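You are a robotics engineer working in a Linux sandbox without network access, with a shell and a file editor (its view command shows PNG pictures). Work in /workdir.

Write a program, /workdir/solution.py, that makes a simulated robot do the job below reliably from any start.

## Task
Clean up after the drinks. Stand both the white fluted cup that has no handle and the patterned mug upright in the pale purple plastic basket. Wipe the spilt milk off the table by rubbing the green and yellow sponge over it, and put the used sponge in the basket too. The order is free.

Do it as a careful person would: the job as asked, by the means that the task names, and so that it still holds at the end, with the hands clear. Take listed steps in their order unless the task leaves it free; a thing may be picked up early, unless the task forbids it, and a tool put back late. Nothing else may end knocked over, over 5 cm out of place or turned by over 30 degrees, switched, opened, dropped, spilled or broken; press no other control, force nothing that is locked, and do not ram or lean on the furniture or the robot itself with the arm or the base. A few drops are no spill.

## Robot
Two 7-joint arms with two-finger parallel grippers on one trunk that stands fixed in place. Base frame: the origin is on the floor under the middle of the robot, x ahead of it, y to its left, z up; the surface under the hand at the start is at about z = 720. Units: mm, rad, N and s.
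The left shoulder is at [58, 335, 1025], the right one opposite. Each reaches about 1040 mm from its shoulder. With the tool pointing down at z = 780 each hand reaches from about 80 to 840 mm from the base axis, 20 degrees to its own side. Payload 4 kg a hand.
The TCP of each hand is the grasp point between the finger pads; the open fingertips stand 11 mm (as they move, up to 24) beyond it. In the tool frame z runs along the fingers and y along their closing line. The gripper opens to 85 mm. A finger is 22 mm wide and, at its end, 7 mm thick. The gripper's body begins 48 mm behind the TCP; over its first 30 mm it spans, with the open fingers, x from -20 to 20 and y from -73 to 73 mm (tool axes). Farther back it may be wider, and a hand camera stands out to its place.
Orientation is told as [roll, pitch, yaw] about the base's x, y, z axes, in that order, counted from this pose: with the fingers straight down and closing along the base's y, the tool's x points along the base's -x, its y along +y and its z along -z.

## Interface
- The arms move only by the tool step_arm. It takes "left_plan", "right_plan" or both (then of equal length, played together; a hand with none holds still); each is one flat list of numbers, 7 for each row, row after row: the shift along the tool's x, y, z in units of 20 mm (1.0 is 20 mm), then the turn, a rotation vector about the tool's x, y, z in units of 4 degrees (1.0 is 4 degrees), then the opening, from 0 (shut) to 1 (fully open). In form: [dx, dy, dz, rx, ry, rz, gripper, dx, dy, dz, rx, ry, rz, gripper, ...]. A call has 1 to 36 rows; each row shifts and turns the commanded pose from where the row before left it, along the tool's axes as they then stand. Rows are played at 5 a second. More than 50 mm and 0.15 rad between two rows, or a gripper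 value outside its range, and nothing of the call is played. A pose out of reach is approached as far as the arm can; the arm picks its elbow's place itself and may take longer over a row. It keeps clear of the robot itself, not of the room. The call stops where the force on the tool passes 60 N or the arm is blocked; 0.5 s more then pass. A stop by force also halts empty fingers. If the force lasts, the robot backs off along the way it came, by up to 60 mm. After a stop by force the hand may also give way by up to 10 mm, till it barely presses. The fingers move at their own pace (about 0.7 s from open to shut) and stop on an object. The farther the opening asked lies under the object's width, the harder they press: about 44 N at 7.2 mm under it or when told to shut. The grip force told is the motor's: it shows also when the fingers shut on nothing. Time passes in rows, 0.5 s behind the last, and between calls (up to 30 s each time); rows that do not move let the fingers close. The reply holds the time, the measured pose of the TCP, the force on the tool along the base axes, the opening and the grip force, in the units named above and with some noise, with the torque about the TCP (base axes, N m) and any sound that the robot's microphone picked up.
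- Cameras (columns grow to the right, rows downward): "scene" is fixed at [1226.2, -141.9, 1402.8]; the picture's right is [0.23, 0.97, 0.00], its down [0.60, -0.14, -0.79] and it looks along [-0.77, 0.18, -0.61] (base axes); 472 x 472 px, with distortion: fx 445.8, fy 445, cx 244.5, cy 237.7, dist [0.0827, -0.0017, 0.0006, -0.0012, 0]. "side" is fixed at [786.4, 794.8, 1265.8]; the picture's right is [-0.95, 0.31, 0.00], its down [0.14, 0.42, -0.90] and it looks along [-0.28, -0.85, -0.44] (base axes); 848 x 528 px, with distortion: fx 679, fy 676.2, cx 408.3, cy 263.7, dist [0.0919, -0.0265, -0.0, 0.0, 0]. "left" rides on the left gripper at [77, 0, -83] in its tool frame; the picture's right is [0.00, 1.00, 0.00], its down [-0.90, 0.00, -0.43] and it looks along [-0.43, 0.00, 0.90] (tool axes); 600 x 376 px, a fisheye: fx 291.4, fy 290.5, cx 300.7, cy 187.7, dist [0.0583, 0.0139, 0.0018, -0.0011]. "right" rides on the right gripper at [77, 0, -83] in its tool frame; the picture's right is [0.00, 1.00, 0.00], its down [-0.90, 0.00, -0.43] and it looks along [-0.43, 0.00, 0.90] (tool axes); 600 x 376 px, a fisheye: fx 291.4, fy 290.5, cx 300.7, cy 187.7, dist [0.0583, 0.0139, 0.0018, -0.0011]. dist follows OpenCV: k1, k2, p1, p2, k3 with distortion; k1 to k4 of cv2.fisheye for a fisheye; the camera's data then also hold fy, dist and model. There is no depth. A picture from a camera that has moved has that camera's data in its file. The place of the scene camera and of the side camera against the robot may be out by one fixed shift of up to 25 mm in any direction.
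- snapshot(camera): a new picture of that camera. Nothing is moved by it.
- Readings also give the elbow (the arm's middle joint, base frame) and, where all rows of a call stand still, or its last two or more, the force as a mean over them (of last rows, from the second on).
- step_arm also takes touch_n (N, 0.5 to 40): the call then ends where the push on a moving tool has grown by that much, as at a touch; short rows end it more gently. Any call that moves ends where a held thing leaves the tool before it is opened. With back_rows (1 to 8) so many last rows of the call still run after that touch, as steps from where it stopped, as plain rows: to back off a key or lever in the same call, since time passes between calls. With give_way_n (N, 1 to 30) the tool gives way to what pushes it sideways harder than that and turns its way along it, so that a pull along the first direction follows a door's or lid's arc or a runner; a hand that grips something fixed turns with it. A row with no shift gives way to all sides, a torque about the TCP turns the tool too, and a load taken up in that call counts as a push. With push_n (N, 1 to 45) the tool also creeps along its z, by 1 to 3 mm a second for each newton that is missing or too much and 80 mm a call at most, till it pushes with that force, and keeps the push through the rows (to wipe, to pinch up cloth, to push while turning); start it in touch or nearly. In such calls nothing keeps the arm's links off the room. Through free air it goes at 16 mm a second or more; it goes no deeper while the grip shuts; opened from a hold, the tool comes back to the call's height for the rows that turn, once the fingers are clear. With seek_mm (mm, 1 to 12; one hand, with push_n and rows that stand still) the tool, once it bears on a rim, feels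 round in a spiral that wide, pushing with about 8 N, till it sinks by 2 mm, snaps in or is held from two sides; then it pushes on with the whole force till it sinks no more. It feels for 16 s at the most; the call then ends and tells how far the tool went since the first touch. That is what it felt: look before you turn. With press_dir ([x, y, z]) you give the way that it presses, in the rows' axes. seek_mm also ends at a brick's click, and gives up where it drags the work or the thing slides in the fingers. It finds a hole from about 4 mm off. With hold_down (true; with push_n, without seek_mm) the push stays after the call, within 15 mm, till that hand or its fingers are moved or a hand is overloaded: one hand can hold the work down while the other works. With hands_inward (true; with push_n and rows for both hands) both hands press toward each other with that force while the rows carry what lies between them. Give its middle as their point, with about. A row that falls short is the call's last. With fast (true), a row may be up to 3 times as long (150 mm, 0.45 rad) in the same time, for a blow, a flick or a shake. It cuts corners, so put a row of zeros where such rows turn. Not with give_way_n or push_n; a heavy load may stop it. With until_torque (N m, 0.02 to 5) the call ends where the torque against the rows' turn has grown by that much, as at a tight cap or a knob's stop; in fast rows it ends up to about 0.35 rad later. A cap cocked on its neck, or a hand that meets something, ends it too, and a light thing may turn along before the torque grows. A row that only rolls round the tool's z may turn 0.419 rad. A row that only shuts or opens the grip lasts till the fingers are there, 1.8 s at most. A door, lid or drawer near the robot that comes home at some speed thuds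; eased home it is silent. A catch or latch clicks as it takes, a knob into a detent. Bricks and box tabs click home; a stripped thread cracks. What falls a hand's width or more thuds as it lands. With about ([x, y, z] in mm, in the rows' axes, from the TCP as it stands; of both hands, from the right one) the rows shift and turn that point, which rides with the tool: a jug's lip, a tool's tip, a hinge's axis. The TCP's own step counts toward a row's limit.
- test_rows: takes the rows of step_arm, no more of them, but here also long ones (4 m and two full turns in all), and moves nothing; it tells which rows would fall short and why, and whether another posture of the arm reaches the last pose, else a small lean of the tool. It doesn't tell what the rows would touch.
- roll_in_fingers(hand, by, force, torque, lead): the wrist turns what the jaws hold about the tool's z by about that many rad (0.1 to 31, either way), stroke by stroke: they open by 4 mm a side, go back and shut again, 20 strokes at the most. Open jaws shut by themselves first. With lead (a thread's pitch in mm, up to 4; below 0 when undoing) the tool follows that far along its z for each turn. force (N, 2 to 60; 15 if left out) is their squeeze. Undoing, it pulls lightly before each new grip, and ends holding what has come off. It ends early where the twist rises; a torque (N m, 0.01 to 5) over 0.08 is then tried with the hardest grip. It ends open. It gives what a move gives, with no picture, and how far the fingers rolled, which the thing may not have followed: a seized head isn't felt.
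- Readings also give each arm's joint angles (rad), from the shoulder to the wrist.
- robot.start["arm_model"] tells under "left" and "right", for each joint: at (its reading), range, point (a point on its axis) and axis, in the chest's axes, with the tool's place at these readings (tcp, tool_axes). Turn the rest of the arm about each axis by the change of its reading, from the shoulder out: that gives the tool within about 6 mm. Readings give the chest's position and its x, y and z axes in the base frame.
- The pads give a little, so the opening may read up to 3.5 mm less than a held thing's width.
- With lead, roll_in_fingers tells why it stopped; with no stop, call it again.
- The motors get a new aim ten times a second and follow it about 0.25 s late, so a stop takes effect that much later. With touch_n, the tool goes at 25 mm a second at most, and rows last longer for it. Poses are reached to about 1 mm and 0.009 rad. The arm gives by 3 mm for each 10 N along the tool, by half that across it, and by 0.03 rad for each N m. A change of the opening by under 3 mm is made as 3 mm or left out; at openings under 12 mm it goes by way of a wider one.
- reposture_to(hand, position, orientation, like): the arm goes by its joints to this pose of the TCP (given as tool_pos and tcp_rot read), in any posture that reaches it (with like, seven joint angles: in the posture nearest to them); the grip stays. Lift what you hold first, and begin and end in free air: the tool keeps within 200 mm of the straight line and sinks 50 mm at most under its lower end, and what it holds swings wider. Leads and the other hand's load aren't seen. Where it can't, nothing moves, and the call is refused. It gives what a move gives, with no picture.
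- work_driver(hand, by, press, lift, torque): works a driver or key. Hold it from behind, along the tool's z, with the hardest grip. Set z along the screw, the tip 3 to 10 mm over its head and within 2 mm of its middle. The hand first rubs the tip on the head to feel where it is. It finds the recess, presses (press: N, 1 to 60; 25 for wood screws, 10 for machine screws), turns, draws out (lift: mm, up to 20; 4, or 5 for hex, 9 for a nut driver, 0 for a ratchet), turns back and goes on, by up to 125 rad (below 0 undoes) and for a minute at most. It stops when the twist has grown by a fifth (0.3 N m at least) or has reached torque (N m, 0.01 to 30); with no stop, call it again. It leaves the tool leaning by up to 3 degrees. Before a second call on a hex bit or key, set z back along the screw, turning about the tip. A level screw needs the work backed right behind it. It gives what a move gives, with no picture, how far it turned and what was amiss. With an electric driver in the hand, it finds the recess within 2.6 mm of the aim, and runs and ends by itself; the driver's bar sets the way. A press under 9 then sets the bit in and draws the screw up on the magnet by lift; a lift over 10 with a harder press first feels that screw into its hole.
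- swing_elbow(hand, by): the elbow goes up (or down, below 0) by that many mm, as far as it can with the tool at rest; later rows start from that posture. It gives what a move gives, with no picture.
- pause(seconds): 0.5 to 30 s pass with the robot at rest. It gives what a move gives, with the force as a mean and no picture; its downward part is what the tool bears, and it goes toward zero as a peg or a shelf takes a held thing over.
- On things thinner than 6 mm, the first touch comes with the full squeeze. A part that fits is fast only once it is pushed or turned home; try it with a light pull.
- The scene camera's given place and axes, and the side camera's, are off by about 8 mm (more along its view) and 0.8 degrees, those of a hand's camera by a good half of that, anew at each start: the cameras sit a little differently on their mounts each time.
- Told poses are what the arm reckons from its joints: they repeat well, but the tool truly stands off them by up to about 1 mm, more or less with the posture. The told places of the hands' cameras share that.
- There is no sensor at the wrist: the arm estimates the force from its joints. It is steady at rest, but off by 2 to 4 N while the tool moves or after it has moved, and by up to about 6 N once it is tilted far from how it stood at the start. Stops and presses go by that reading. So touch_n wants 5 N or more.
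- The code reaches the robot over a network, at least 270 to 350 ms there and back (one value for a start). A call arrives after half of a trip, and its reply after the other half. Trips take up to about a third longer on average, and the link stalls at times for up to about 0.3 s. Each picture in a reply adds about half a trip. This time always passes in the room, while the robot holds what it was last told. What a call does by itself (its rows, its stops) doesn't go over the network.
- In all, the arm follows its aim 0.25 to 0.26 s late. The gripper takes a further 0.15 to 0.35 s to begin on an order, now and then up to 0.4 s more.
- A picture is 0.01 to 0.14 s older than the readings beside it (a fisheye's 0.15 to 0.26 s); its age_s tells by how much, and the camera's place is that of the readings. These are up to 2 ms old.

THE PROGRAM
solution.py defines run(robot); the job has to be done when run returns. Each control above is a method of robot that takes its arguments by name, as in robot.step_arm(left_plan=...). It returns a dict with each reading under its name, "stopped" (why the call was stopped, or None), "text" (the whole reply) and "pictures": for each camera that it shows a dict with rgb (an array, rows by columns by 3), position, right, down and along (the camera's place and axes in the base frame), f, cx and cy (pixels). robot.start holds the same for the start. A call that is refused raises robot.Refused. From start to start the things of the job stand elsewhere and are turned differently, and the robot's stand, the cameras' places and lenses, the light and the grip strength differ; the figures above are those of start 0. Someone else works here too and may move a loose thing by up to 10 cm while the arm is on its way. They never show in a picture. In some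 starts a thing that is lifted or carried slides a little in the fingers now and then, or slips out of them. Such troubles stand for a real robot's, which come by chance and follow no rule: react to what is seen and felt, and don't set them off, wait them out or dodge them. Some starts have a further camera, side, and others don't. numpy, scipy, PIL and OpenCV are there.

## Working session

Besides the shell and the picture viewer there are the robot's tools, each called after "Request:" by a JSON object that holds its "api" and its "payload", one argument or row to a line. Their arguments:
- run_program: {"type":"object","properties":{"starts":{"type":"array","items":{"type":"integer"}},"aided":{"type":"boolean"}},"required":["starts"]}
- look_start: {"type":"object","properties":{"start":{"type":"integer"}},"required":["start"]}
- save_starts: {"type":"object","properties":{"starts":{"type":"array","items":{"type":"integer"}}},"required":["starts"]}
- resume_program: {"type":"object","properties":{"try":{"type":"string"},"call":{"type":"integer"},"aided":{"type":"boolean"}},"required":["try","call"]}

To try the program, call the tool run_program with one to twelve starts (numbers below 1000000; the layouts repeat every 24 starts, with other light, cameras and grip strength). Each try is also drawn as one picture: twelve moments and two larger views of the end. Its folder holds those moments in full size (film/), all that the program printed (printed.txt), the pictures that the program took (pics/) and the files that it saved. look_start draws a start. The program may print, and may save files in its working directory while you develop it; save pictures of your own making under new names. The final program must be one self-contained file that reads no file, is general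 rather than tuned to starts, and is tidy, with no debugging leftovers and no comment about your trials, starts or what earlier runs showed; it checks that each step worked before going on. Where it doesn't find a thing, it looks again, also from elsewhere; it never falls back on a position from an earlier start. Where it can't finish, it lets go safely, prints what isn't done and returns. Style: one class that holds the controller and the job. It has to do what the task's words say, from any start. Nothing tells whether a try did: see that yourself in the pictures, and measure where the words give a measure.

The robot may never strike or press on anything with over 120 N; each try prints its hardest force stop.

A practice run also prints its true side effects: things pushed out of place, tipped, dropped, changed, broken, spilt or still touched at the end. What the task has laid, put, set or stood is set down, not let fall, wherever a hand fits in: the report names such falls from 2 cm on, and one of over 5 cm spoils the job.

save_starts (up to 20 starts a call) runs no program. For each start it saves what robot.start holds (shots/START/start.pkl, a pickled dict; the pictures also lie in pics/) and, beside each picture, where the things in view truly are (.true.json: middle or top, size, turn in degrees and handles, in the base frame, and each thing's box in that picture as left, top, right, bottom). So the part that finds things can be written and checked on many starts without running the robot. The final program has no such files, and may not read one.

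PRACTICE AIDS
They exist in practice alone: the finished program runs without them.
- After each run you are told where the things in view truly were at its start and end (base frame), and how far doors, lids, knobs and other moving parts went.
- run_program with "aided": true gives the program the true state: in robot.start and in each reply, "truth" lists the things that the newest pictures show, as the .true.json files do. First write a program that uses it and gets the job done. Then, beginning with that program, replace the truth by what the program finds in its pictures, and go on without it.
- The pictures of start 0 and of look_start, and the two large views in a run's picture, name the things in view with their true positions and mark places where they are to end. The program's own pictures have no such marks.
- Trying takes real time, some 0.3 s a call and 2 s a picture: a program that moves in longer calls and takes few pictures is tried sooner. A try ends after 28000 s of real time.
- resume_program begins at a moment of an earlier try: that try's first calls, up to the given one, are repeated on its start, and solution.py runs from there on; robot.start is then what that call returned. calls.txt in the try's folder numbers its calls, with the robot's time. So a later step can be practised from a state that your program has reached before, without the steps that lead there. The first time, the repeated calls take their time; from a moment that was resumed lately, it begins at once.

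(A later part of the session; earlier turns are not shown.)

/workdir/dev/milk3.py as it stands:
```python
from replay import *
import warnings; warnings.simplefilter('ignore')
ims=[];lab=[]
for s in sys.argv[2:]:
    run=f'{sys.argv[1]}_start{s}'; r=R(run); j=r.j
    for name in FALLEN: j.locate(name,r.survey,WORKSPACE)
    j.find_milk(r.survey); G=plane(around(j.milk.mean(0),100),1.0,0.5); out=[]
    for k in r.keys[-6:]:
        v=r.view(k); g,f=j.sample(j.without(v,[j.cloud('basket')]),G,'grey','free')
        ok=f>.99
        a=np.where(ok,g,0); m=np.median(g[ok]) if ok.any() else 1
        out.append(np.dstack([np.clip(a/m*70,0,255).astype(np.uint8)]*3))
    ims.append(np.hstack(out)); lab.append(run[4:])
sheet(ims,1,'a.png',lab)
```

View /workdir/dev/a.png

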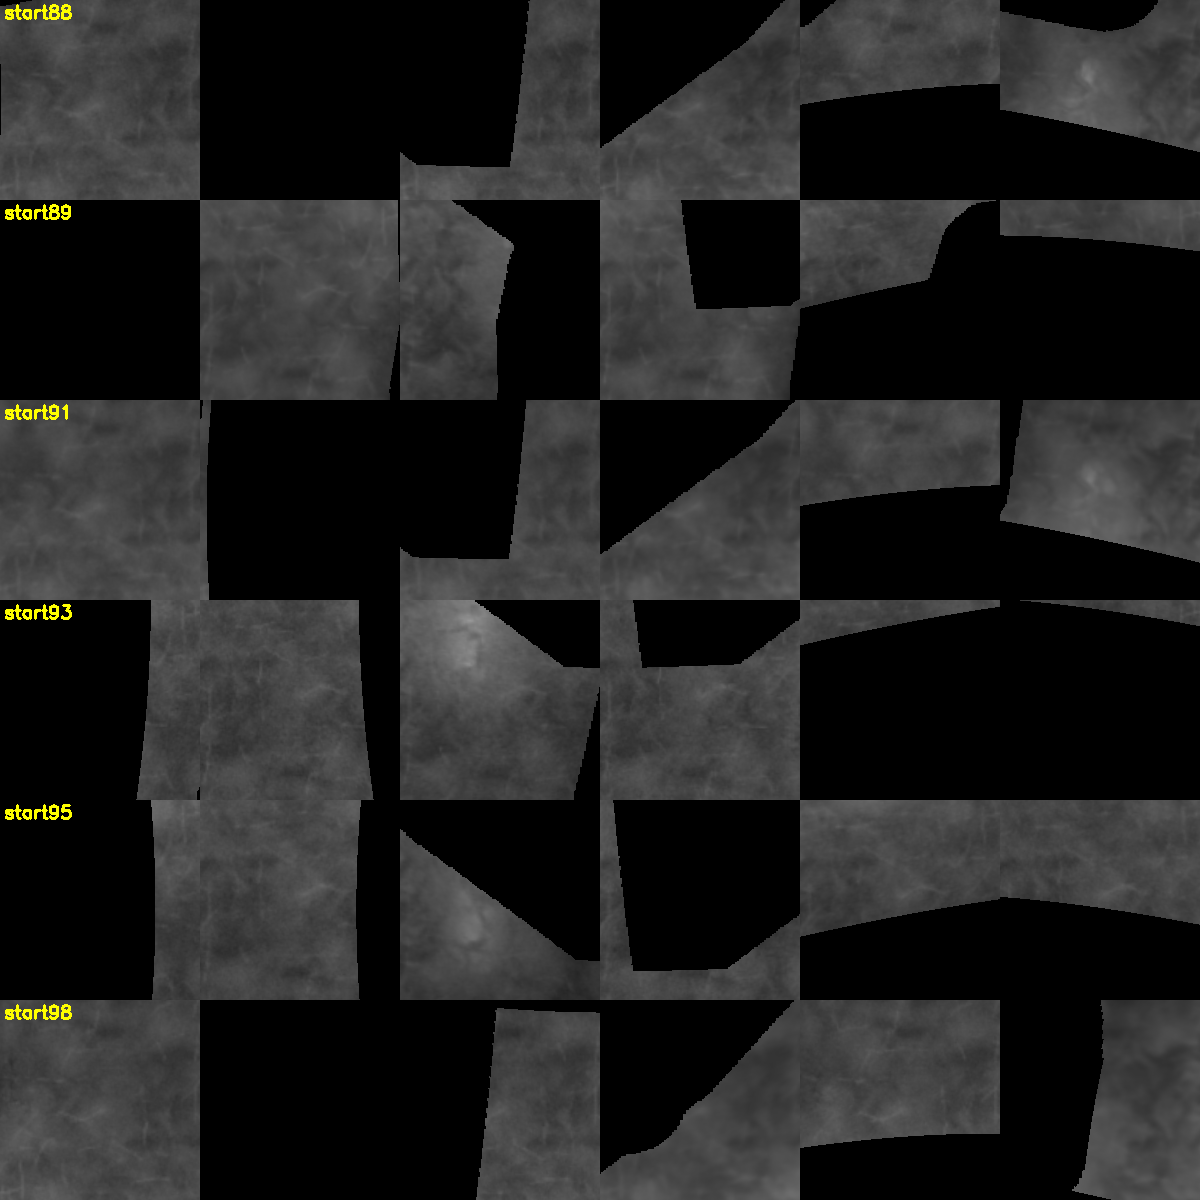

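Request:
{"api": "run_program", "payload": {
  "starts": [64,68]
}}

```text
start 64: the program ran to its end; ended at 333 s after 130 calls; force stops 0; side effects: none; picture: runs/035_start64/film.png
truly, at the start (base frame, mm): white fluted cup middle [699.0, 254.0, 757.0], turned 11.0 degrees; plastic basket top [369.0, -71.0, 723.0], turned -12.0 degrees; patterned mug middle [836.0, 214.0, 763.0], turned 6.0 degrees; sponge middle [897.0, 73.0, 736.0]; plastic basket middle [369.0, -71.0, 771.0], turned -12.0 degrees; drinking glass middle [380.0, 400.0, 772.0], turned 90.0 degrees; tiny off-white bottle cap middle [615.0, 350.0, 764.0], turned 90.0 degrees; zip bag middle [400.0, -30.0, 726.0], its own corners [[329.0, 62.0, 728.0], [299.0, -87.0, 726.0], [466.0, -121.0, 724.0], [496.0, 28.0, 725.0]], 100% lying open; large paper tissue middle [371.0, -47.0, 725.0], its own corners [[320.0, 6.0, 727.0], [305.0, -80.0, 726.0], [422.0, -100.0, 725.0], [436.0, -14.0, 724.0]], 100% lying open; small paper tissue middle [372.0, -3.0, 724.0], its own corners [[334.0, 36.0, 725.0], [325.0, -29.0, 724.0], [409.0, -41.0, 724.0], [419.0, 23.0, 724.0]], 100% lying open; tiny off-white bottle middle [615.0, 350.0, 744.0], turned 90.0 degrees; small pink-lidded box lid middle [440.0, 570.0, 761.0], turned 62.0 degrees; steel stapler middle [714.0, 376.0, 729.0], turned 65.0 degrees; small pink-lidded box middle [440.0, 570.0, 741.0], turned 62.0 degrees; steel stapler arm middle [728.0, 369.0, 728.0], turned to -0.0 degrees (shut 0.0, open 13.0)
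truly, at the end (base frame, mm): white fluted cup middle [305.0, -129.0, 760.0], turned -69.0 degrees; plastic basket top [369.0, -71.0, 723.0], turned -12.0 degrees; patterned mug middle [416.0, -136.0, 766.0], turned 52.0 degrees; sponge middle [384.0, -14.0, 743.0]; plastic basket middle [369.0, -71.0, 771.0], turned -12.0 degrees; small pink-lidded box lid middle [440.0, 570.0, 761.0], turned 62.0 degrees; small pink-lidded box middle [440.0, 570.0, 741.0], turned 62.0 degrees; drinking glass middle [380.0, 400.0, 772.0], turned 90.0 degrees; small blue stapler arm middle [445.0, 710.0, 741.0], turned to -0.0 degrees (shut 0.0, open 13.0); black mesh pen cup middle [335.0, 710.0, 769.0], turned 90.0 degrees; small blue stapler middle [445.0, 710.0, 730.0], turned 125.0 degrees; small purple bottle cap middle [705.0, 640.0, 786.0], turned 90.0 degrees; tiny off-white bottle cap middle [615.0, 350.0, 764.0], turned 90.0 degrees; small purple bottle middle [705.0, 640.0, 755.0], turned 90.0 degrees; steel kettle middle [630.0, 822.0, 831.0], turned 90.0 degrees; tiny off-white bottle middle [615.0, 350.0, 744.0], turned 90.0 degrees
truly, parts that move: steel stapler arm turns from 0 (shut) to 13 (open) degrees: -0 at the start, -0 to -0 on the way, -0 at the end; small blue stapler arm turns from 0 (shut) to 13 (open) degrees: -0 at the start, -0 to -0 on the way, -0 at the end
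Trouble: stopped in row 5 (left hand): the held thing left the tool; the commanded pose is now the measured one
Done.

start 68: the program ran to its end; ended at 274 s after 100 calls; force stops 0; side effects: none; picture: runs/035_start68/film.png
truly, at the start (base frame, mm): white fluted cup middle [447.0, 324.0, 757.0], turned 73.0 degrees; plastic basket top [343.0, -77.0, 723.0], turned 10.0 degrees; patterned mug middle [842.0, -163.0, 763.0], turned -155.0 degrees; sponge middle [813.0, 256.0, 736.0]; plastic basket middle [343.0, -77.0, 771.0], turned 10.0 degrees; tiny off-white bottle cap middle [565.0, 400.0, 764.0], turned 90.0 degrees; tiny off-white bottle middle [565.0, 400.0, 744.0], turned 90.0 degrees; zip bag middle [356.0, -26.0, 726.0], its own corners [[256.0, 33.0, 727.0], [283.0, -116.0, 726.0], [452.0, -86.0, 724.0], [424.0, 64.0, 725.0]], 100% lying open; large paper tissue middle [335.0, -53.0, 725.0], its own corners [[269.0, -23.0, 727.0], [286.0, -108.0, 726.0], [402.0, -84.0, 725.0], [384.0, 1.0, 724.0]], 100% lying open; small paper tissue middle [320.0, -12.0, 724.0], its own corners [[270.0, 10.0, 725.0], [285.0, -53.0, 724.0], [369.0, -33.0, 724.0], [354.0, 30.0, 724.0]], 100% lying open; drinking glass middle [330.0, 450.0, 772.0], turned 90.0 degrees; steel stapler middle [664.0, 426.0, 729.0], turned 65.0 degrees; steel stapler arm middle [678.0, 419.0, 728.0], turned to -0.0 degrees (shut 0.0, open 13.0)
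truly, at the end (base frame, mm): white fluted cup middle [306.0, -155.0, 760.0], turned 42.0 degrees; plastic basket top [343.0, -77.0, 723.0], turned 10.0 degrees; patterned mug middle [393.0, -138.0, 766.0], turned 155.0 degrees; sponge middle [336.0, -23.0, 743.0]; plastic basket middle [343.0, -77.0, 771.0], turned 10.0 degrees; small pink-lidded box lid middle [390.0, 620.0, 761.0], turned 62.0 degrees; small pink-lidded box middle [390.0, 620.0, 741.0], turned 62.0 degrees; drinking glass middle [330.0, 450.0, 772.0], turned 90.0 degrees; tiny off-white bottle cap middle [565.0, 400.0, 764.0], turned 90.0 degrees; kettle lid middle [579.0, 852.0, 923.0], turned to -0.0 degrees (shut 0.0, open 85.0); small purple bottle cap middle [655.0, 690.0, 786.0], turned 90.0 degrees; tiny off-white bottle middle [565.0, 400.0, 744.0], turned 90.0 degrees; small blue stapler arm middle [395.0, 760.0, 741.0], turned to -0.0 degrees (shut 0.0, open 13.0); small purple bottle middle [655.0, 690.0, 755.0], turned 90.0 degrees; small blue stapler middle [395.0, 760.0, 730.0], turned 125.0 degrees; black mesh pen cup middle [285.0, 760.0, 769.0], turned 90.0 degrees
truly, parts that move: steel stapler arm turns from 0 (shut) to 13 (open) degrees: -0 at the start, -0 to -0 on the way, -0 at the end; table cutlery drawer slides from 0 (shut) to 280 (open) mm: 0 at the start, 0 to 0 on the way, 0 at the end; kettle lid turns from 0 (shut) to 85 (open) degrees: -0 at the start, -0 to -0 on the way, -0 at the end; small blue stapler arm turns from 0 (shut) to 13 (open) degrees: -0 at the start, -0 to -0 on the way, -0 at the end
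Done.
```

View /workdir/runs/035_start64/film.png

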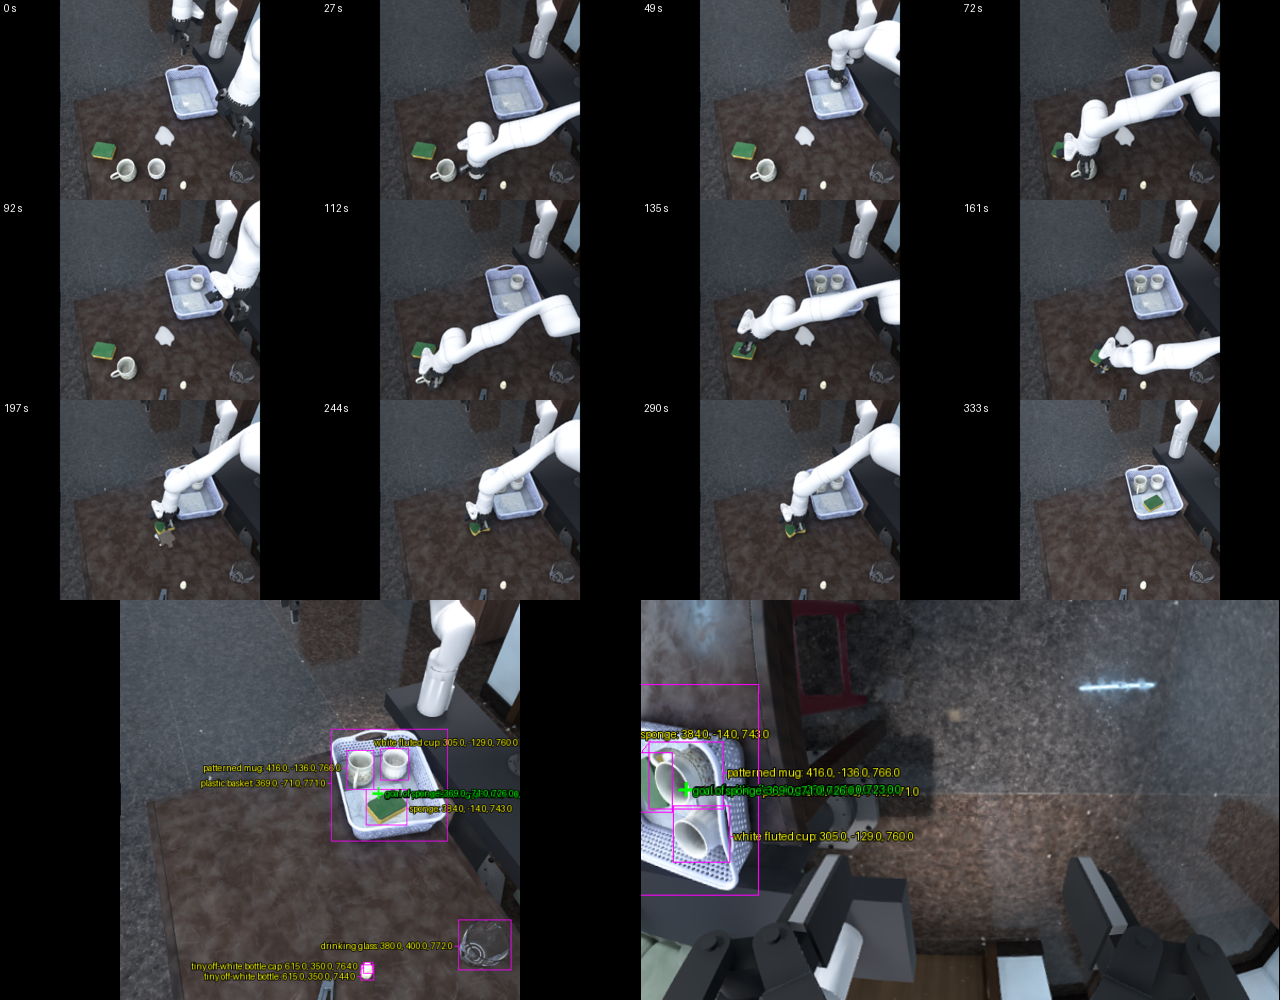

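View /workdir/runs/035_start68/film.png

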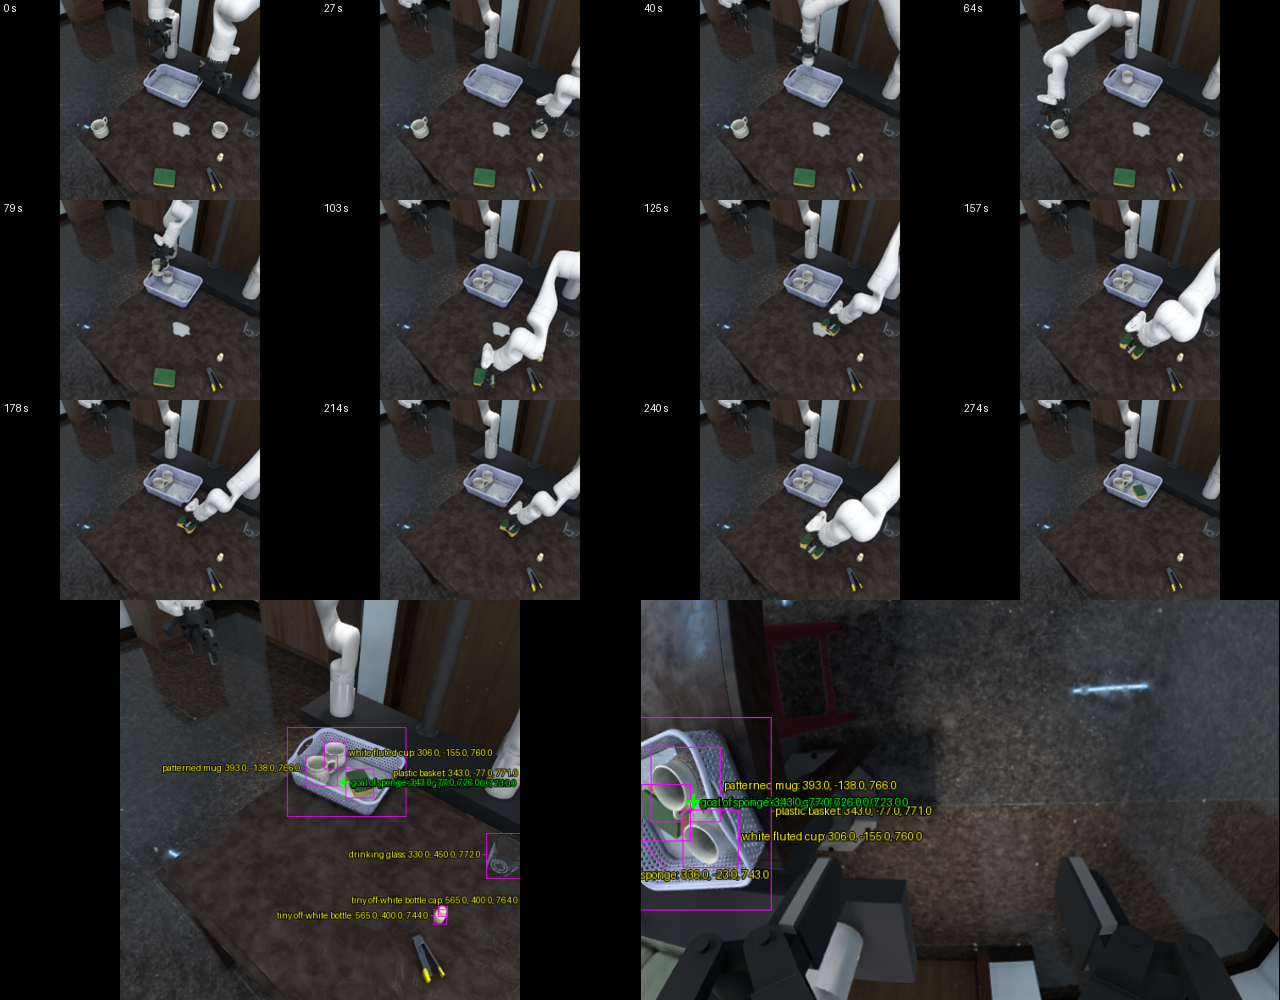

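```bash
cd /workdir/dev; python milk3.py 035 64 68; cd ..; md5sum solution.py runs/035_start64/solution.py; grep -n -i -E "open\(|pickle|imread|imwrite|truth|debug|start [0-9]|trial|earlier" solution.py; grep -n -E "^(class|def|import|from) " solution.py; grep -c Trouble runs/034_*/printed.txt runs/035_*/printed.txt
```

```text
2d76106441cb48785696b155d2428709  solution.py
2d76106441cb48785696b155d2428709  runs/035_start64/solution.py
7:import collections
8:import functools
9:import itertools
11:import cv2
12:import numpy as np
13:from scipy.optimize import least_squares, minimize
14:from scipy.spatial import cKDTree
15:from scipy.spatial.transform import Rotation
64:def wrap(angle):
68:def unit(angle):
72:def at_height(xy, height):
77:def to_base(points, place):
85:def to_own(xy, place):
90:def rounded_rectangle(half_x, half_y, corner, height, spacing):
105:def plane(region, cell, height):
111:def around(xy, half):
115:def disc(radius):
119:def blur(image, sigma):
123:def lattice(*axes):
130:def tool_axes(poses):
137:def shifted(poses, ahead=0.0, left=0.0, up=0.0):
145:def lookout(poses):
153:def righted(kind, lean, turn):
158:def crowding(clearance):
163:class CleanUp:
1285:def run(robot):
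runs/034_start88/printed.txt:0
runs/034_start89/printed.txt:0
runs/034_start90/printed.txt:0
runs/034_start91/printed.txt:0
runs/034_start92/printed.txt:0
runs/034_start93/printed.txt:0
runs/034_start94/printed.txt:0
runs/034_start95/printed.txt:0
runs/034_start96/printed.txt:0
runs/034_start97/printed.txt:0
runs/034_start98/printed.txt:0
runs/034_start99/printed.txt:2
runs/035_start64/printed.txt:1
runs/035_start68/printed.txt:0
```

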